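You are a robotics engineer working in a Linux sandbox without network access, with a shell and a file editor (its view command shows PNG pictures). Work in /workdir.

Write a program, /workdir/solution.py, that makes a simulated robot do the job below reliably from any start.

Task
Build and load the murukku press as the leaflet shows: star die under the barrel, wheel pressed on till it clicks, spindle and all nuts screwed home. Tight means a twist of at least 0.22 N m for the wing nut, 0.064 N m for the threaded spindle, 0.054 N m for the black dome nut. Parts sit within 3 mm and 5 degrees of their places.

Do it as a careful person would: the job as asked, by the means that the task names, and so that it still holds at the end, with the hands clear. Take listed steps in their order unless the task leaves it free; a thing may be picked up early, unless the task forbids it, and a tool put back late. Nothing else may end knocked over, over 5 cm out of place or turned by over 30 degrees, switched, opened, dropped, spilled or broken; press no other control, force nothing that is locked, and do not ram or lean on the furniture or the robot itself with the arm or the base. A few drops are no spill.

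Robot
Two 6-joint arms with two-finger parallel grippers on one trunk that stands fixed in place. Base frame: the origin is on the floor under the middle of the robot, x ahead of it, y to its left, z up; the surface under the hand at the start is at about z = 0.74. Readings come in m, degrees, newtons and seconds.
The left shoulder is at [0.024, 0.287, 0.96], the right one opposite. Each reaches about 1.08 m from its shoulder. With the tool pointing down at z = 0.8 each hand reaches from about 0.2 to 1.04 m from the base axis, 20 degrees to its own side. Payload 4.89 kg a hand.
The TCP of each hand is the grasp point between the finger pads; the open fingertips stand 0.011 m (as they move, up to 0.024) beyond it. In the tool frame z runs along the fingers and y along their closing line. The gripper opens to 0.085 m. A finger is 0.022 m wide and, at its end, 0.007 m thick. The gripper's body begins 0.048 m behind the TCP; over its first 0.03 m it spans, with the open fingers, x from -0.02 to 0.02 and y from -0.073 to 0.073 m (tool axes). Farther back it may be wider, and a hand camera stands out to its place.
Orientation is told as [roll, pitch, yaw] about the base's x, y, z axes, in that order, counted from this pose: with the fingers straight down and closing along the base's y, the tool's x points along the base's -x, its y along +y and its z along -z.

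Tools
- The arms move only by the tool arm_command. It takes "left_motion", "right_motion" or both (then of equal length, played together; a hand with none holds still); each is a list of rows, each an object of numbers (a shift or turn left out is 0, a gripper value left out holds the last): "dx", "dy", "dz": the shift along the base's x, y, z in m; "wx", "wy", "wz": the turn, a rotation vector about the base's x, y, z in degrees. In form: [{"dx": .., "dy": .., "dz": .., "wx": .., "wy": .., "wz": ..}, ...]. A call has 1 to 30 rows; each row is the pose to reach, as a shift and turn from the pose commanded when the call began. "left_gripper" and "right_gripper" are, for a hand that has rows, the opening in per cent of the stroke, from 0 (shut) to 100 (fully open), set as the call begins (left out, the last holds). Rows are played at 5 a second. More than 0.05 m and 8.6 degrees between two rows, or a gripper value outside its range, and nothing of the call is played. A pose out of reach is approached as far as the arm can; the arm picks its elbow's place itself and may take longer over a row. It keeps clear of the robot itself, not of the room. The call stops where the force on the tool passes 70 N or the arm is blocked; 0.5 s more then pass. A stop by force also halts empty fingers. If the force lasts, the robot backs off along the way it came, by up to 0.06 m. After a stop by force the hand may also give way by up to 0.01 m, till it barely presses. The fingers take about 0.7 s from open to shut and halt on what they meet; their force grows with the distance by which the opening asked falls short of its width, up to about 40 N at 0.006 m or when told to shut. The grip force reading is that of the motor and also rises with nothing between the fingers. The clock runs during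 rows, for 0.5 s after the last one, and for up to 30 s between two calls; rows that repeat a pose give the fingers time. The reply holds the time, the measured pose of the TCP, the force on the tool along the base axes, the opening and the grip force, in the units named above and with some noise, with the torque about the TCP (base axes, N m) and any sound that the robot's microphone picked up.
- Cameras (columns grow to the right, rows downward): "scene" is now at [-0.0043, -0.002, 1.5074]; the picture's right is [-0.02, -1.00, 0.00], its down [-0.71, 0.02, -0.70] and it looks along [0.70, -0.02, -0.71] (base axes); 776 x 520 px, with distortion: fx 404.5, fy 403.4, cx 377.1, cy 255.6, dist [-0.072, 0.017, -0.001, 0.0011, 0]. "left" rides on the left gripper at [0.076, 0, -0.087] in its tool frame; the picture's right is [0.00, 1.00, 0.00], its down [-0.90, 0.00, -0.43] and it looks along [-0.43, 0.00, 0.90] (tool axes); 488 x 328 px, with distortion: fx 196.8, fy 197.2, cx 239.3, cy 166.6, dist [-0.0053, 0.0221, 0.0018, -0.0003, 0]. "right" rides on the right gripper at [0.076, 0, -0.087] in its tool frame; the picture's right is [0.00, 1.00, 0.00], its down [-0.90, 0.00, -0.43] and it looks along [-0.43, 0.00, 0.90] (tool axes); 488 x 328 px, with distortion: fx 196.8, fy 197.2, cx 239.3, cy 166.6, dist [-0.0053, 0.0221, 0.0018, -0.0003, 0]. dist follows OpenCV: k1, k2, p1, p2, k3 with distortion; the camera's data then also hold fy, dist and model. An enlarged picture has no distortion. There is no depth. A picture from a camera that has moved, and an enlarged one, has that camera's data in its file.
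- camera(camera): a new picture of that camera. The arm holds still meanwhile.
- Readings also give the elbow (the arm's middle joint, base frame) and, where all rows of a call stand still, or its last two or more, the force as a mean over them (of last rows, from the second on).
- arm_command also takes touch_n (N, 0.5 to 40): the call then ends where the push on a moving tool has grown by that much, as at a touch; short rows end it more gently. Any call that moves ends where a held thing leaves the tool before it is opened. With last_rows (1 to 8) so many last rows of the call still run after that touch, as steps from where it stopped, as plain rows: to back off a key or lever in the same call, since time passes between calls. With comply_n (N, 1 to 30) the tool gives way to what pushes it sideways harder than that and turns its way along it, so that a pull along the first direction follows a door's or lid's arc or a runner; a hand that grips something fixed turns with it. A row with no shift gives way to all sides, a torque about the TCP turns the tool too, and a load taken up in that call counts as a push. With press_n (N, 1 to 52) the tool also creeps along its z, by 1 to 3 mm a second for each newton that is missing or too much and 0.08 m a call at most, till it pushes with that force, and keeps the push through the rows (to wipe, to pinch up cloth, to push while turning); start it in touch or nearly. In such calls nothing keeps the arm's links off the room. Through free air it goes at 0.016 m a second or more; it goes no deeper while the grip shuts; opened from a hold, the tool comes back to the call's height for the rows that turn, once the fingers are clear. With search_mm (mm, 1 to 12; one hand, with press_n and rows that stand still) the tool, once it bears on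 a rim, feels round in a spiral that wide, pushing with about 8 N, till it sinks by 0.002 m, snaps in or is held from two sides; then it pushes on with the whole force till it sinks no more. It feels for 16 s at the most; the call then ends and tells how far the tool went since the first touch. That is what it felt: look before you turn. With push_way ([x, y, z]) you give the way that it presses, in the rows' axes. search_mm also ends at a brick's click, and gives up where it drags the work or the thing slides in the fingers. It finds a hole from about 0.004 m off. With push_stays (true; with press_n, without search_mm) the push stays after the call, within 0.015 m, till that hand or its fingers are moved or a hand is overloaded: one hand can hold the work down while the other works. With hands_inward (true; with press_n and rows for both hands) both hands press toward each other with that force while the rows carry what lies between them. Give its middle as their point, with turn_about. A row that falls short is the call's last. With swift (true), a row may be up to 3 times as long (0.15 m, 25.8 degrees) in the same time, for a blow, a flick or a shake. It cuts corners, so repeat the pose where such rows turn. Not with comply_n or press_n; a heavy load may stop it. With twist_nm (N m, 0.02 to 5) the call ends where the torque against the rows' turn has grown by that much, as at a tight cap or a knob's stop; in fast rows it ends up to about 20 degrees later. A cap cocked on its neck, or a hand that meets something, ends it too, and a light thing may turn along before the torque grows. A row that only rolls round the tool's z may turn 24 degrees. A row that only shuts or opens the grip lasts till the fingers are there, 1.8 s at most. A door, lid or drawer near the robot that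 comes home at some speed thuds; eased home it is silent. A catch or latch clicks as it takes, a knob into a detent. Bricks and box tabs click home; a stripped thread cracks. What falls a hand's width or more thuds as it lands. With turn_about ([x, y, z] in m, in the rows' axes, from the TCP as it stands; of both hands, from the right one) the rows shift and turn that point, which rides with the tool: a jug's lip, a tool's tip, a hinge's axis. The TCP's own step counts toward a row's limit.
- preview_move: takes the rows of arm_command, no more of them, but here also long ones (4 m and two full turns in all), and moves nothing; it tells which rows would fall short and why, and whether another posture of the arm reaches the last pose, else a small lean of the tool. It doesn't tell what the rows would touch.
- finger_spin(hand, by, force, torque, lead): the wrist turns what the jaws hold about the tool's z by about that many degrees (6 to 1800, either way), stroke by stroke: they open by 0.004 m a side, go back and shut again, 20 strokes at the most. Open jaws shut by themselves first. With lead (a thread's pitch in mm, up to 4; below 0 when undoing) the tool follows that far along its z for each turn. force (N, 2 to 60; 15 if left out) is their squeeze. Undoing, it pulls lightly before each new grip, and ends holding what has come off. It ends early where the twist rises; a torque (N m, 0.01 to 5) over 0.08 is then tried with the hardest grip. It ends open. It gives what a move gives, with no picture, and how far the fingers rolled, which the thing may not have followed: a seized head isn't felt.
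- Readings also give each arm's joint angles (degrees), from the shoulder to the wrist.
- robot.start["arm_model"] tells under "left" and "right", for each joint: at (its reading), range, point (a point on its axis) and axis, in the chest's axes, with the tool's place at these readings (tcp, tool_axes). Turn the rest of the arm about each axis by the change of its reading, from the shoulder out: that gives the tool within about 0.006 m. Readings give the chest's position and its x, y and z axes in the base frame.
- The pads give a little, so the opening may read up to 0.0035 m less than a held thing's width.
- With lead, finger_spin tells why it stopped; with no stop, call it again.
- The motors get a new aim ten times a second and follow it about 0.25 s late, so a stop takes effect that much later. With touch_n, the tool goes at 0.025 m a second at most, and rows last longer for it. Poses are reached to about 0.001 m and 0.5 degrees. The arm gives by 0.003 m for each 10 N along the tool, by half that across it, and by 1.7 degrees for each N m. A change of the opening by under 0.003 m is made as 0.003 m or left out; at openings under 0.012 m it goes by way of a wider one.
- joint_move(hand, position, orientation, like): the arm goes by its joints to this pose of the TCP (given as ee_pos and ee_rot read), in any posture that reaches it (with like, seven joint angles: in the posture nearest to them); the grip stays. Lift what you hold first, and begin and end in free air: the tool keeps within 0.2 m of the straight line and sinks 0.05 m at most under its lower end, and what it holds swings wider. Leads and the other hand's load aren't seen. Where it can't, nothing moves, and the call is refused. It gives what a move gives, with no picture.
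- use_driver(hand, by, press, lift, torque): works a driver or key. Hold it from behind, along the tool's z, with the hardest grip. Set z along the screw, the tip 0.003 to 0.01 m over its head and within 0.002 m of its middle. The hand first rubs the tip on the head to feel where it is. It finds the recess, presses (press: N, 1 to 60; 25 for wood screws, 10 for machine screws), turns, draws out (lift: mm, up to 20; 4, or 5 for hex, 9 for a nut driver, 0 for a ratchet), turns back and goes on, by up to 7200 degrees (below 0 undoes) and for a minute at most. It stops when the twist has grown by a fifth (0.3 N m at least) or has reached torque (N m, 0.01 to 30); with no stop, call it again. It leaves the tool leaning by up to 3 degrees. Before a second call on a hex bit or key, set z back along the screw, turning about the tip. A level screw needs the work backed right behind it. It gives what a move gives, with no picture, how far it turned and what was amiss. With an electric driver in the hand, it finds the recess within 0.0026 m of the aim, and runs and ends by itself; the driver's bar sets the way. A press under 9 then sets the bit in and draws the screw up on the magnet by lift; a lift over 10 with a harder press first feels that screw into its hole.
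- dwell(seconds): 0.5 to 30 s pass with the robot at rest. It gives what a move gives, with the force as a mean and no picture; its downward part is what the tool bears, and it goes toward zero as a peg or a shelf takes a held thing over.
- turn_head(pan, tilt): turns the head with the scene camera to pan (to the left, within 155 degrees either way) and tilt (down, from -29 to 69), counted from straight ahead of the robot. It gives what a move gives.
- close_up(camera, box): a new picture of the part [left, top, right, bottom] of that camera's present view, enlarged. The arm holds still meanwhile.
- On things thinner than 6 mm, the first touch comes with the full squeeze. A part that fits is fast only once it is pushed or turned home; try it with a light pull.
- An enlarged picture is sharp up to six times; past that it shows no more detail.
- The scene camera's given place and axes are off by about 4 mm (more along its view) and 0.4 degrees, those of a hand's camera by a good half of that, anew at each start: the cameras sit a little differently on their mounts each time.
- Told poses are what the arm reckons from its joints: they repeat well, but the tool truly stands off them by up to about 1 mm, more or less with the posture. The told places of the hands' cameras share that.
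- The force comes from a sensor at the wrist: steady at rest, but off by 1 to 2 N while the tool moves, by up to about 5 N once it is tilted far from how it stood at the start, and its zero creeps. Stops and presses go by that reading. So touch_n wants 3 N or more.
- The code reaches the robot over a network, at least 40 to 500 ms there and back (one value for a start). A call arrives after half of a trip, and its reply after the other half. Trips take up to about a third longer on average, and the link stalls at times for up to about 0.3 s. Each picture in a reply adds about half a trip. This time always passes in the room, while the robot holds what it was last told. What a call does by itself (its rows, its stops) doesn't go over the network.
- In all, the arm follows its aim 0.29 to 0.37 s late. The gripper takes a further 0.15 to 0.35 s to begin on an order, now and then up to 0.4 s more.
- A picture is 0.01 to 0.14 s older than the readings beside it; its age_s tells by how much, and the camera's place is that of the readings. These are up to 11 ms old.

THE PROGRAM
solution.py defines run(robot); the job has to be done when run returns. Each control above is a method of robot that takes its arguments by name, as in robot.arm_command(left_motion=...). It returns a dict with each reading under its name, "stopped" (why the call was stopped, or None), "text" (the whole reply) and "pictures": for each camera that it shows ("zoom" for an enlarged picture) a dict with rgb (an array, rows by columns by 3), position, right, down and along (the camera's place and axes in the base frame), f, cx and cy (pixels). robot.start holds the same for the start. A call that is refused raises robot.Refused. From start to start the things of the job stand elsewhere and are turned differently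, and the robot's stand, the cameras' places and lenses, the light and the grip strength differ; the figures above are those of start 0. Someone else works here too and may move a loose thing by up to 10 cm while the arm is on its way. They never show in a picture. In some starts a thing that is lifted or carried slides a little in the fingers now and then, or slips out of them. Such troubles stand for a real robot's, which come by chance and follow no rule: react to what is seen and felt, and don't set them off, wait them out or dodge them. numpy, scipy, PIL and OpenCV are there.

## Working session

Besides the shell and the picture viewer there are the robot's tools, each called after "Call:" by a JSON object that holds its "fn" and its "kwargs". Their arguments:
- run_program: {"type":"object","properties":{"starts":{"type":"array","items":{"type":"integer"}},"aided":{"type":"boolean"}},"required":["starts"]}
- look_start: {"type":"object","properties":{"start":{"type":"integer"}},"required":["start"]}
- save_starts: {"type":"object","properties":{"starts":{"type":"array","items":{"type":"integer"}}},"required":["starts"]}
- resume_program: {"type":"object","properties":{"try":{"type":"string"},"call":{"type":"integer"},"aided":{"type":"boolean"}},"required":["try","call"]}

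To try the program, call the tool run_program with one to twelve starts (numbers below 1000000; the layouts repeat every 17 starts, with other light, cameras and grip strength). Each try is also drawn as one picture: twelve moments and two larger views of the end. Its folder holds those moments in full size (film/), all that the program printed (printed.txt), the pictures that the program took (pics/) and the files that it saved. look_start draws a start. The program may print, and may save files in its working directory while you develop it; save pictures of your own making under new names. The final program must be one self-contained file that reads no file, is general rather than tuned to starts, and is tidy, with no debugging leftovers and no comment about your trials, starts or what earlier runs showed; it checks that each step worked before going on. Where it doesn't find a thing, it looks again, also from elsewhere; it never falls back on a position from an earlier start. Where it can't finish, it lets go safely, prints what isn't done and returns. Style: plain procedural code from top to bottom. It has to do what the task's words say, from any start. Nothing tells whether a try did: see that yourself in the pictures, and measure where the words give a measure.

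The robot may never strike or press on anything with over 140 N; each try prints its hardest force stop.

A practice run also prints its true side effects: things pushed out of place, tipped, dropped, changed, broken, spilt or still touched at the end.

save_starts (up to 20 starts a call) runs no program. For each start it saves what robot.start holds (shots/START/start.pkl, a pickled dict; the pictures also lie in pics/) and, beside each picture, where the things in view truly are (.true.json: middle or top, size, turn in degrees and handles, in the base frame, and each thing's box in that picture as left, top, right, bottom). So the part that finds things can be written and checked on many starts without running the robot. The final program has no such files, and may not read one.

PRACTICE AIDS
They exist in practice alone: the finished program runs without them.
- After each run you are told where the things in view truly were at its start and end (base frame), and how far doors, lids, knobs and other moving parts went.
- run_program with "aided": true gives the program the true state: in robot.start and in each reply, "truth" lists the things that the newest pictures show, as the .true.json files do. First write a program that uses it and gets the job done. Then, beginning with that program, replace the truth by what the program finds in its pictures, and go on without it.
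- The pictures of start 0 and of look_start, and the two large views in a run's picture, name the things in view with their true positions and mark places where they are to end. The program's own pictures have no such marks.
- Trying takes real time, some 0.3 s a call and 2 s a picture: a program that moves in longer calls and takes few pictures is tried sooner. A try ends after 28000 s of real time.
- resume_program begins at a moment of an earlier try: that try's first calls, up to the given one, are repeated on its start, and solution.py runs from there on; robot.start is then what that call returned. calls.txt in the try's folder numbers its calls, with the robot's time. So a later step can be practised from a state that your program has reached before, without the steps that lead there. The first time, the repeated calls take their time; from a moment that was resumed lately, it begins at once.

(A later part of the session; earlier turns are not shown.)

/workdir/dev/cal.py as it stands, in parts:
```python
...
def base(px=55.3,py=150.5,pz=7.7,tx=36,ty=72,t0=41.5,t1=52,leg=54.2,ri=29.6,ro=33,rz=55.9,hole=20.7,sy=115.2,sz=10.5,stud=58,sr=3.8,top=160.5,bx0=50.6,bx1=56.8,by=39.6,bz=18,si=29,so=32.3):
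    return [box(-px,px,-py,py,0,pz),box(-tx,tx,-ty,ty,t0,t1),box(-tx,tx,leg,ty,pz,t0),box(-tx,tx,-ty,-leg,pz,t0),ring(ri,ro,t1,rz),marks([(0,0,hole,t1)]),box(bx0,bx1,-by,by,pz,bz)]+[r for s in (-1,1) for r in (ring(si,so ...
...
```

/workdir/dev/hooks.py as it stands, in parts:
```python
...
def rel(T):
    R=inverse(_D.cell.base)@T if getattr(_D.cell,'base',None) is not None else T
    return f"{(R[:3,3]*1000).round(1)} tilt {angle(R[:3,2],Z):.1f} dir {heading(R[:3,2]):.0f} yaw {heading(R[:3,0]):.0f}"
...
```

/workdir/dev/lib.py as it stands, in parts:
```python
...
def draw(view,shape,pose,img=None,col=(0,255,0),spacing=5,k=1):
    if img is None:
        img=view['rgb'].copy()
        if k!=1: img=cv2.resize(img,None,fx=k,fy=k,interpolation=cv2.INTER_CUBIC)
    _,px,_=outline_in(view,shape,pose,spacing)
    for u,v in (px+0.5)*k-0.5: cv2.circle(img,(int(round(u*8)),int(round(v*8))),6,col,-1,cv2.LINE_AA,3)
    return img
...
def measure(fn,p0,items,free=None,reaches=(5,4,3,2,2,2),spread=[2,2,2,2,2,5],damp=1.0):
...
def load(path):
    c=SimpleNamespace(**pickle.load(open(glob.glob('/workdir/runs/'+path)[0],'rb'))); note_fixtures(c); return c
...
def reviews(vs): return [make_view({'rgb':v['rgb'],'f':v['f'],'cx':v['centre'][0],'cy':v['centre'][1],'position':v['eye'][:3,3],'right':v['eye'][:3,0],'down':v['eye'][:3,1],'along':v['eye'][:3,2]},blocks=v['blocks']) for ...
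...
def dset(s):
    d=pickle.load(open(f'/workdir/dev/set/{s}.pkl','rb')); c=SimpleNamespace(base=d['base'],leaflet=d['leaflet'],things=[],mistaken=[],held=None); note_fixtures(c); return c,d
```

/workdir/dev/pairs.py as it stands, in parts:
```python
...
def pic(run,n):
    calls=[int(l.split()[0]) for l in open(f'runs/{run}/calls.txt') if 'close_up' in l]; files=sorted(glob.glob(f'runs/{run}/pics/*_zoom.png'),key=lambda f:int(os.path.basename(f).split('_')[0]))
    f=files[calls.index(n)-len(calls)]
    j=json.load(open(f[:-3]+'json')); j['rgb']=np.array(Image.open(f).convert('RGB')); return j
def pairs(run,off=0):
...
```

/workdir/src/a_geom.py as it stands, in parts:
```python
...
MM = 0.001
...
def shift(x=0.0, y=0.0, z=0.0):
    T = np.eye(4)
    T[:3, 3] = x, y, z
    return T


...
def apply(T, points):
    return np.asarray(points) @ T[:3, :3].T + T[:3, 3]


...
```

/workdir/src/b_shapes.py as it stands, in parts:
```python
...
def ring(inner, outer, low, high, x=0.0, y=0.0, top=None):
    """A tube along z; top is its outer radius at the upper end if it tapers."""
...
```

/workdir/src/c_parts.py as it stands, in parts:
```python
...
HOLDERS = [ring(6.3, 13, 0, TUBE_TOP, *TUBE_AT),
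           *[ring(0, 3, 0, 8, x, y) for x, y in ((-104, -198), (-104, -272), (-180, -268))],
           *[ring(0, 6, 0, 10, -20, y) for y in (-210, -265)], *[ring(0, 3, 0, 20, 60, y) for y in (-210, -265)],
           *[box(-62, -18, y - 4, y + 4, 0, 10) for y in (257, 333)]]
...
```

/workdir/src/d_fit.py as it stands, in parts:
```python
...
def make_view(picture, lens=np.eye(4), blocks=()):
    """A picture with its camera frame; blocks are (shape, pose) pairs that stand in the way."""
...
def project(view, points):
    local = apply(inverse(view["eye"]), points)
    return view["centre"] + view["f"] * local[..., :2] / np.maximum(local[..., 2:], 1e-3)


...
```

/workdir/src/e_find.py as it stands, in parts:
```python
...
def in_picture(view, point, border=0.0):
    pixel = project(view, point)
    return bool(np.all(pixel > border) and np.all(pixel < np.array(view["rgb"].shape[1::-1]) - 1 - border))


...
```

View /workdir/v/m.png

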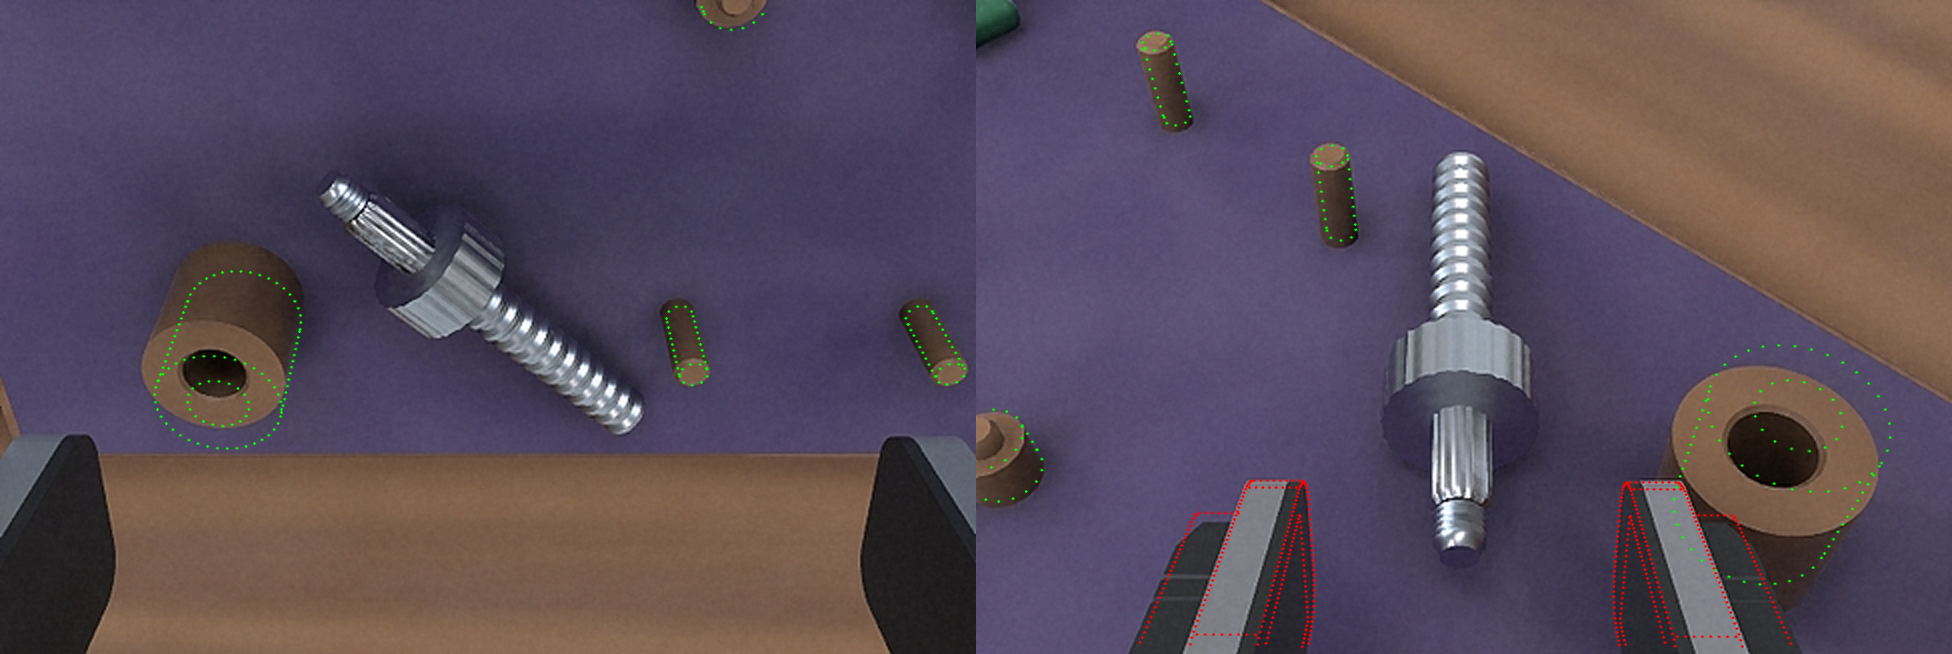

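```bash
cd /workdir; cat > /tmp/d2.py <<'E'
__name__='x'
exec(open('/workdir/dev/pairs.py').read())
c=load('027_start0/state_0504*')
calls=[int(l.split()[0]) for l in open('runs/027_start0/calls.txt') if 'close_up' in l]
def hand_of(p): return 'left' if p['position'][1]>0.05 else 'right'
P=[(n,pic('027_start0',n)) for n in calls if n>300]
V=[(n,make_view(p,c.lens[hand_of(p)])) for n,p in P]
def views(pt,lo=0): return [v for n,v in V if n>lo and in_picture(v,apply(c.base,np.array(pt)*MM),35)]
sp=[2,2,0.01,0.01,0.01,0.01]
it=[[views((54,-365,15),500),c.base@shift(.054,-.365,0)]]; measure(lambda r,h,b:[ring(b,r,0,h)],dict(r=13,h=29,b=6.3),it,spread=sp); print(len(it[0][0]),rel(c,it[0][1]))
for xy in ((-100,-200),(-100,-275),(-176,-270)):
    vs=views((*xy,4))
    if vs: it=[[vs,c.base@shift(xy[0]*MM,xy[1]*MM,0)]]; measure(lambda r,h:[ring(0,r,0,h)],dict(r=3,h=8),it,spread=sp); print(len(vs),rel(c,it[0][1]))
vs=views((-20,-265,4),340); it=[[vs,c.base@shift(-.02,-.265,0)]]
ims=[]
if vs: measure(lambda r,h,r2,h2:[ring(0,r,0,h),ring(0,r2,h,h2)],dict(r=6,h=10,r2=3,h2=15),it,spread=sp); print(len(vs),rel(c,it[0][1]))
c2,d=dset(3); W=[v for v in reviews(d['survey']) if in_picture(v,apply(c2.base,(-.04,.295,0)),60)]
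def crop(v,base,pt,k=4):
    u,w=project(v,apply(base,np.array(pt)*MM)).astype(int); return np.pad(draw(v,HOLDERS,base,k=k,spacing=3),((250,250),(250,250),(0,0)))[w*k:w*k+500,u*k:u*k+500]
ims=[crop(v,c.base,(-20,-265,4)) for v in views((-20,-265,4),340)[:1]+views((-20,-265,4),300)[:1]]
c7=load('027_start7/state_0408*'); calls=[int(l.split()[0]) for l in open('runs/027_start7/calls.txt') if 'close_up' in l]
for n in calls:
    if 264<n<275:
        v=make_view(pic('027_start7',n),c7.lens['left'])
        if in_picture(v,apply(c7.base,(-.04,.295,0)),40) and len(ims)<4: ims.append(crop(v,c7.base,(-40,295,5),2))
cv2.imwrite('v/m.png',np.hstack(ims)[:,:,::-1])
E
OMP_NUM_THREADS=1 python3 /tmp/d2.py
```

```text
{'r': 14.33, 'h': 28.25, 'b': 6.47}
15 [  53.6 -365.2   -0. ] tilt 0.0 dir 110 yaw -0
{'r': 3.1, 'h': 7.76}
1 [-176.8 -270.2   -0. ] tilt 0.0 dir -126 yaw -0
```

View /workdir/v/m.png

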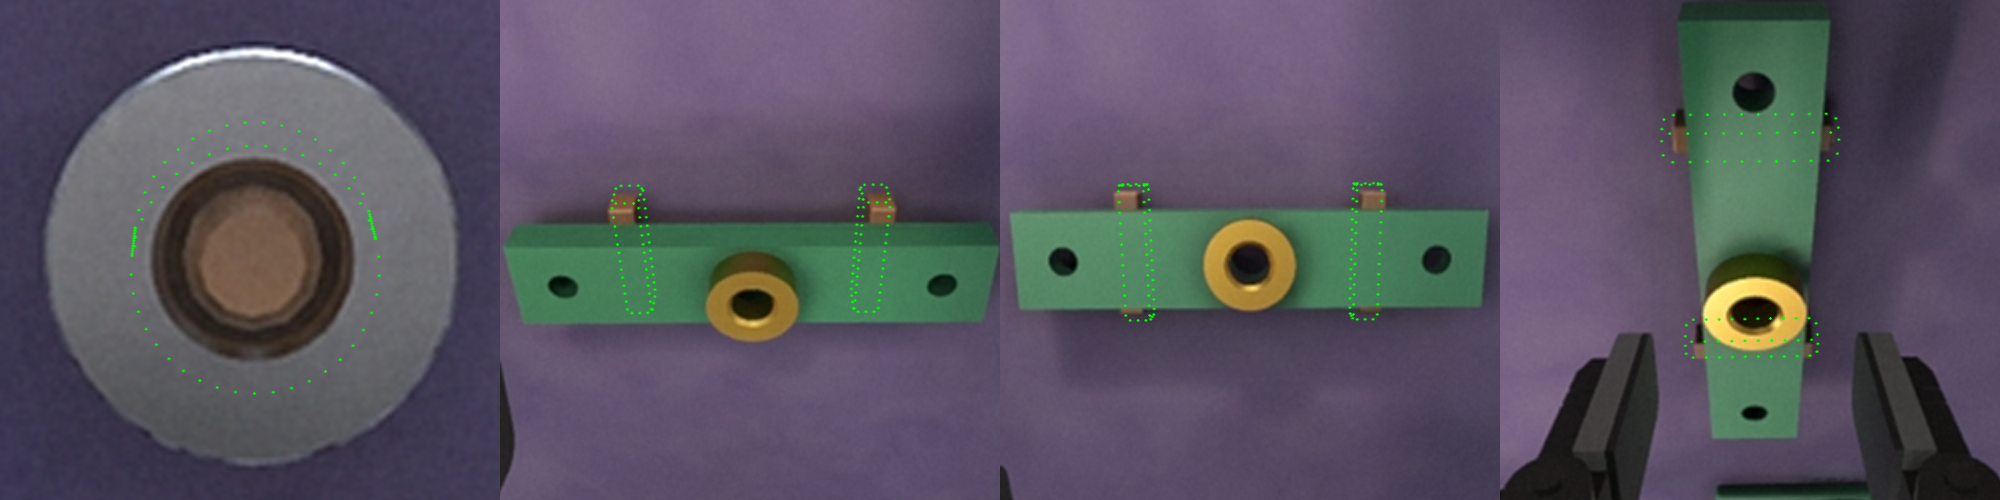

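```bash
cd /workdir; cat dev/ev.py; grep -n "fill" src/*.py | cut -c1-140; W=170 dev/lg 027_start7 | grep -E "twist|pull|slid|=====|base off" | sed 's/\[[0-9]*|//' | cut -c1-60 | awk '{printf "%s; ",$0}' | sed 's/[0-9]*s\] //g'
```

```text
"ev.py survey|close [starts]"
exec(open('/workdir/dev/lib.py').read())
from multiprocessing import Pool
cv2.setNumThreads(1)
_loc=locate; last={}
def locate(*a,**k):
    r=_loc(*a,**k); last.setdefault('r',[]).append(r); return r
def one(s):
    global views_of
    c,d=dset(s); out=[]; ims=[]; t0=time.time()
    if sys.argv[1]=='survey':
        spot_parts(c,reviews(d['survey']))
        for t in c.things:
            m=middle_of(t); b=min(d['truth'],key=lambda o:np.linalg.norm(o[1]['centre']-m)); e=(m-b[1]['centre'])*1000
            if t.name=='dome nut': out.append('dome '+rel(c,t.pose)[:32])
            elif b[0]!=t.name or np.linalg.norm(e)>5: out.append(f'{t.name}~{b[0]} {e.round(0)}')
        out+=[f'MISSING {n}' for n in KINDS if missing(c,n)]
        pickle.dump(c.things,open(f'/workdir/dev/set/{s}_things.pkl','wb'))
    else:
        c.things=pickle.load(open(f'/workdir/dev/set/{s}_things.pkl','rb'))
        for n,t,V in d['parts']:
            if n not in KINDS or (len(sys.argv)>3 and n not in sys.argv[3:]): continue
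            th=[x for x in c.things if x.name==n and np.linalg.norm(middle_of(x)-t['centre'])<0.02]
            if not th: th=[SimpleNamespace(name=n,pose=shift(*(t['centre']-KINDS[n].middle)),fitted=False)]; c.things+=th
            th=th[0]; vs=prepared([v|{'blocks':v['blocks']+scenery(c,th)} for v in reviews(V)],KINDS[n],middle_of(th))
            views_of=lambda *a: vs; last['r']=[]; ok=inspect(c,th); r=last['r'][0]; pose=th.pose if ok else r[0]
            e=(apply(pose,KINDS[n].middle)-t['centre'])*1000; tilt=angle(pose[:3,2],Z)
            if not ok or np.linalg.norm(e[:2])>1.7 or abs(e[2])>3.3 or abs(tilt-t['tilt'])>3 or r[2]<KINDS[n].clear+0.05 or (n=='catch pan' and abs(wrap(heading(pose[:3,0])-t['yaw']-90))>5):
                out.append(f'{n}{"" if ok else " BAD"} {e.round(1)} tilt {tilt:.0f}/{t["tilt"]} sh {r[2]:.2f} n{len(last["r"])}')
                ims+=[(draw(v,KINDS[n].shape,pose,spacing=7),f'{s} {n}') for v in vs]
        pickle.dump(c.things,open(f'/workdir/dev/set/{s}_seen.pkl','wb'))
    return s,out,ims,time.time()-t0
S=[int(x) for x in sys.argv[2].split(',')] if len(sys.argv)>2 and sys.argv[2]!='all' else range(1,17)
allims=[]
with Pool(2) as P:
    for s,out,ims,dt in P.imap(one,S): print(s,f'{dt:.0f}s','; '.join(out),flush=True); allims+=ims
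if allims: mont([i for i,n in allims[:36]],[n for i,n in allims[:36]],cols=6,size=(280,188))
src/c_parts.py:28:def kind(shape, colour, grips, count=1, spin=0, rests=(0, 90, 180), homes=(), fill=0.9, ridged=False, give=0, clear=0.45,
src/c_parts.py:40:                           fill=fill, ridged=ridged, clear=clear, either_way=either_way, give=give * MM, cloud=cloud, face
src/c_parts.py:51:    "star die": kind(DIE, "brass", [((0, 0, 9), 56, 4, ALL_ROUND)], rests=(0,), fill=0.7),
src/c_parts.py:53:                   [((0, 0, z), 49, 10, ALL_ROUND) for z in (50, 36, 20)], rests=(0, 90), fill=0.6),
src/c_parts.py:56:                  rests=(0, 90), fill=0.75, give=6.5, clear=0.4, either_way=True),
src/c_parts.py:60:                   rests=(0, 90), homes=[(60, -210, 0), (60, -265, 0)], fill=0.5, either_way=True),
src/c_parts.py:71:                     fill=0.55),
src/c_parts.py:74:                    rests=(69, 76, 83, 90, 97, 104), fill=0.75, ridged=True, clear=0.3),
src/c_parts.py:77:                  [((0, 0, 13.5), 22, 3.5, ALL_ROUND)], spin=120, rests=(0, 165), fill=0.55),
src/c_parts.py:79:                     [((0, 0, z), 22, 4.5, ALL_ROUND) for z in (7.5, 4.5)], fill=0.45),
src/d_fit.py:144:    """Offsets (given in mm) that fill a box round zero."""
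src/e_find.py:38:                    cv2.fillConvexPoly(mask, cv2.convexHull(np.round(corners).astype(np.int32)), 1)
src/e_find.py:48:    """How much of the part's outline is filled with its colour."""
src/e_find.py:154:        found.append((share * min(colour_share(seeing, part, pose) / part.fill, 1), pose))
src/g_look.py:190:    if share < part.clear + 0.05 and colour_share(views, part, pose) > 0.25 * part.fill:
===== catch pan; slid 1.2 0.73 0.72; base off [-0.38 0.28 -0.27]; ===== steel die; slid 0.0 0.65 0.65; base off [ 0.32 0.53 -0.22]; ===== steel die; slid 0.0 0.76 0.76; base off [-0.49 -0.1 0.11]; ===== star die; slid 0.0 0.80 0.80; base off [-0.2 0.66 -0.11]; ===== barrel; slid 0.0 0.84 0.84; base off [ 0.27 -0.01 -0.19]; ===== dough; slid 0.0 0.60 0.60; base off [-0.09 0.22 0.02]; ===== piston; slid 0.0 0.89 0.89; base off [ 0.15 -0.08 -0.24]; ===== sleeve; slid 0.0 0.88 0.88; base off [-0.07 0.15 0. ]; ===== sleeve; slid 0.0 0.89 0.89; base off [ 0.17 -0.34 0.01]; ===== bridge; slid 0.0 0.86 0.86; base off [ 0.74 -0.12 -0.05]; ===== washer; slid 0.0 0.63 0.63; base off [0.08 0.32 0.04]; ===== washer; slid 0.0 0.61 0.61; base off [-0.19 0.47 0.26]; ===== wing nut; slid 0.0 0.71 0.71; base off [-0.35 -0.53 0. ]; > arm l 24 {'twist_nm': 0.25, 'press_n': 5, 'push_way'; pull [-0.9, 5.0]; > arm l 11 {'twist_nm': 0.2, 'gripper': 0.0} [ 0.2 58.; > arm l 11 {'twist_nm': 0.2, 'gripper': 0.0} [ -0.5 58; > arm l 11 {'twist_nm': 0.2, 'gripper': 0.0} [ 0.1 58.; > arm l 11 {'twist_nm': 0.2, 'gripper': 0.0} [ -0.2 58; > arm l 11 {'twist_nm': 0.2, 'gripper': 0.0} [ -0.3 58; > arm l 11 {'twist_nm': 0.2, 'gripper': 0.0} [ -0. 58.; > arm l 11 {'twist_nm': 0.2, 'gripper': 0.0} [ -0. 58.; > arm l 11 {'twist_nm': 0.2, 'gripper': 0.0} [ -0. 58.; > arm l 11 {'twist_nm': 0.2, 'gripper':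 0.0} [ 0.1 58.; > arm l 11 {'twist_nm': 0.2, 'gripper': 0.0} [ -0.3 58; > arm l 9 {'twist_nm': 0.2, 'gripper': 0.0} [ -0.2 58.; twist 2141 0.02; twist 2150 0.04; twist 2160 0.03; twist 2170 0.09; twist 2174 0.13; twist 2178 0.10; twist 2181 0.19; twist 2185 0.21; twist 2189 0.21; twist 2193 0.23; twist 2196 0.24; twist 2200 0.17; twist 2204 0.18; twist 2208 0.11; twist 2212 0.05; twist 2221 0.34; ===== wing nut; slid 0.0 0.80 0.80; base off [-1.43 -0.3 0.15]; > arm r 24 {'twist_nm': 0.25, 'press_n': 5, 'push_way'; pull [-2.8, 5.2]; > arm r 11 {'twist_nm': 0.2, 'gripper': 0.0} [ -0.2 -5; > arm r 11 {'twist_nm': 0.2, 'gripper': 0.0} [ -0.7 -5; > arm r 11 {'twist_nm': 0.2, 'gripper': 0.0} [ 0.2 -57; > arm r 11 {'twist_nm': 0.2, 'gripper': 0.0} [ -0.4 -5; > arm r 11 {'twist_nm': 0.2, 'gripper': 0.0} [ -0. -57; > arm r 11 {'twist_nm': 0.2, 'gripper': 0.0} [ -0.1 -5; > arm r 11 {'twist_nm': 0.2, 'gripper': 0.0} [ -0.1 -5; > arm r 11 {'twist_nm': 0.2, 'gripper': 0.0} [ -0.5 -; > arm r 11 {'twist_nm': 0.2, 'gripper': 0.0} [ 0.2 -5; > arm r 11 {'twist_nm': 0.2, 'gripper': 0.0} [ -0.3 -; > arm r 9 {'twist_nm': 0.2, 'gripper': 0.0} [ -0.6 -5; twist 2140 -0.02; twist 2150 0.02; twist 2160 0.03; twist 2170 0.06; twist 2180 0.06; twist 2190 0.10; twist 2193 0.12; twist 2197 0.15; twist 2201 0.19; twist 2204 0.23; twist 2208 0.21; twist 2211 0.20; twist 2215 0.16; twist 2219 0.14; twist 2223 0.08; twist 2226 0.09; twist 2230 0.31; twist 2233 0.29; twist 2236 0.28; twist 2239 0.48; ===== spindle; slid 2.0 0.38 0.34; base off [-0.71 -0.22 0. ]; > arm r 20 {'twist_nm': 0.25, 'press_n': 5, 'push_way; pull [-1.4, 7.9]; twist 2150 0.11; twist 2170 0.36; ===== wheel; slid 0.0 0.71 0.71; base off [ 0.01 -0.4 -0.18]; ===== dome nut; slid 0.0 0.67 0.67; base off [-0.32 -0.32 0.13]; > arm r 18 {'twist_nm':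 0.25, 'press_n': 5, 'push_way; pull [-2.3, 4.3]; twist 2149 0.16; twist 2168 0.41; 
```

```bash
cd /workdir && ls && wc -l src/*
```

```text
dev
pics
runs
shots
solution.py
src
start0
v
  118 src/a_geom.py
  123 src/b_shapes.py
  107 src/c_parts.py
  175 src/d_fit.py
  195 src/e_find.py
  170 src/f_move.py
  242 src/g_look.py
  308 src/h_handle.py
  145 src/i_screw.py
  255 src/j_job.py
 1838 total
```

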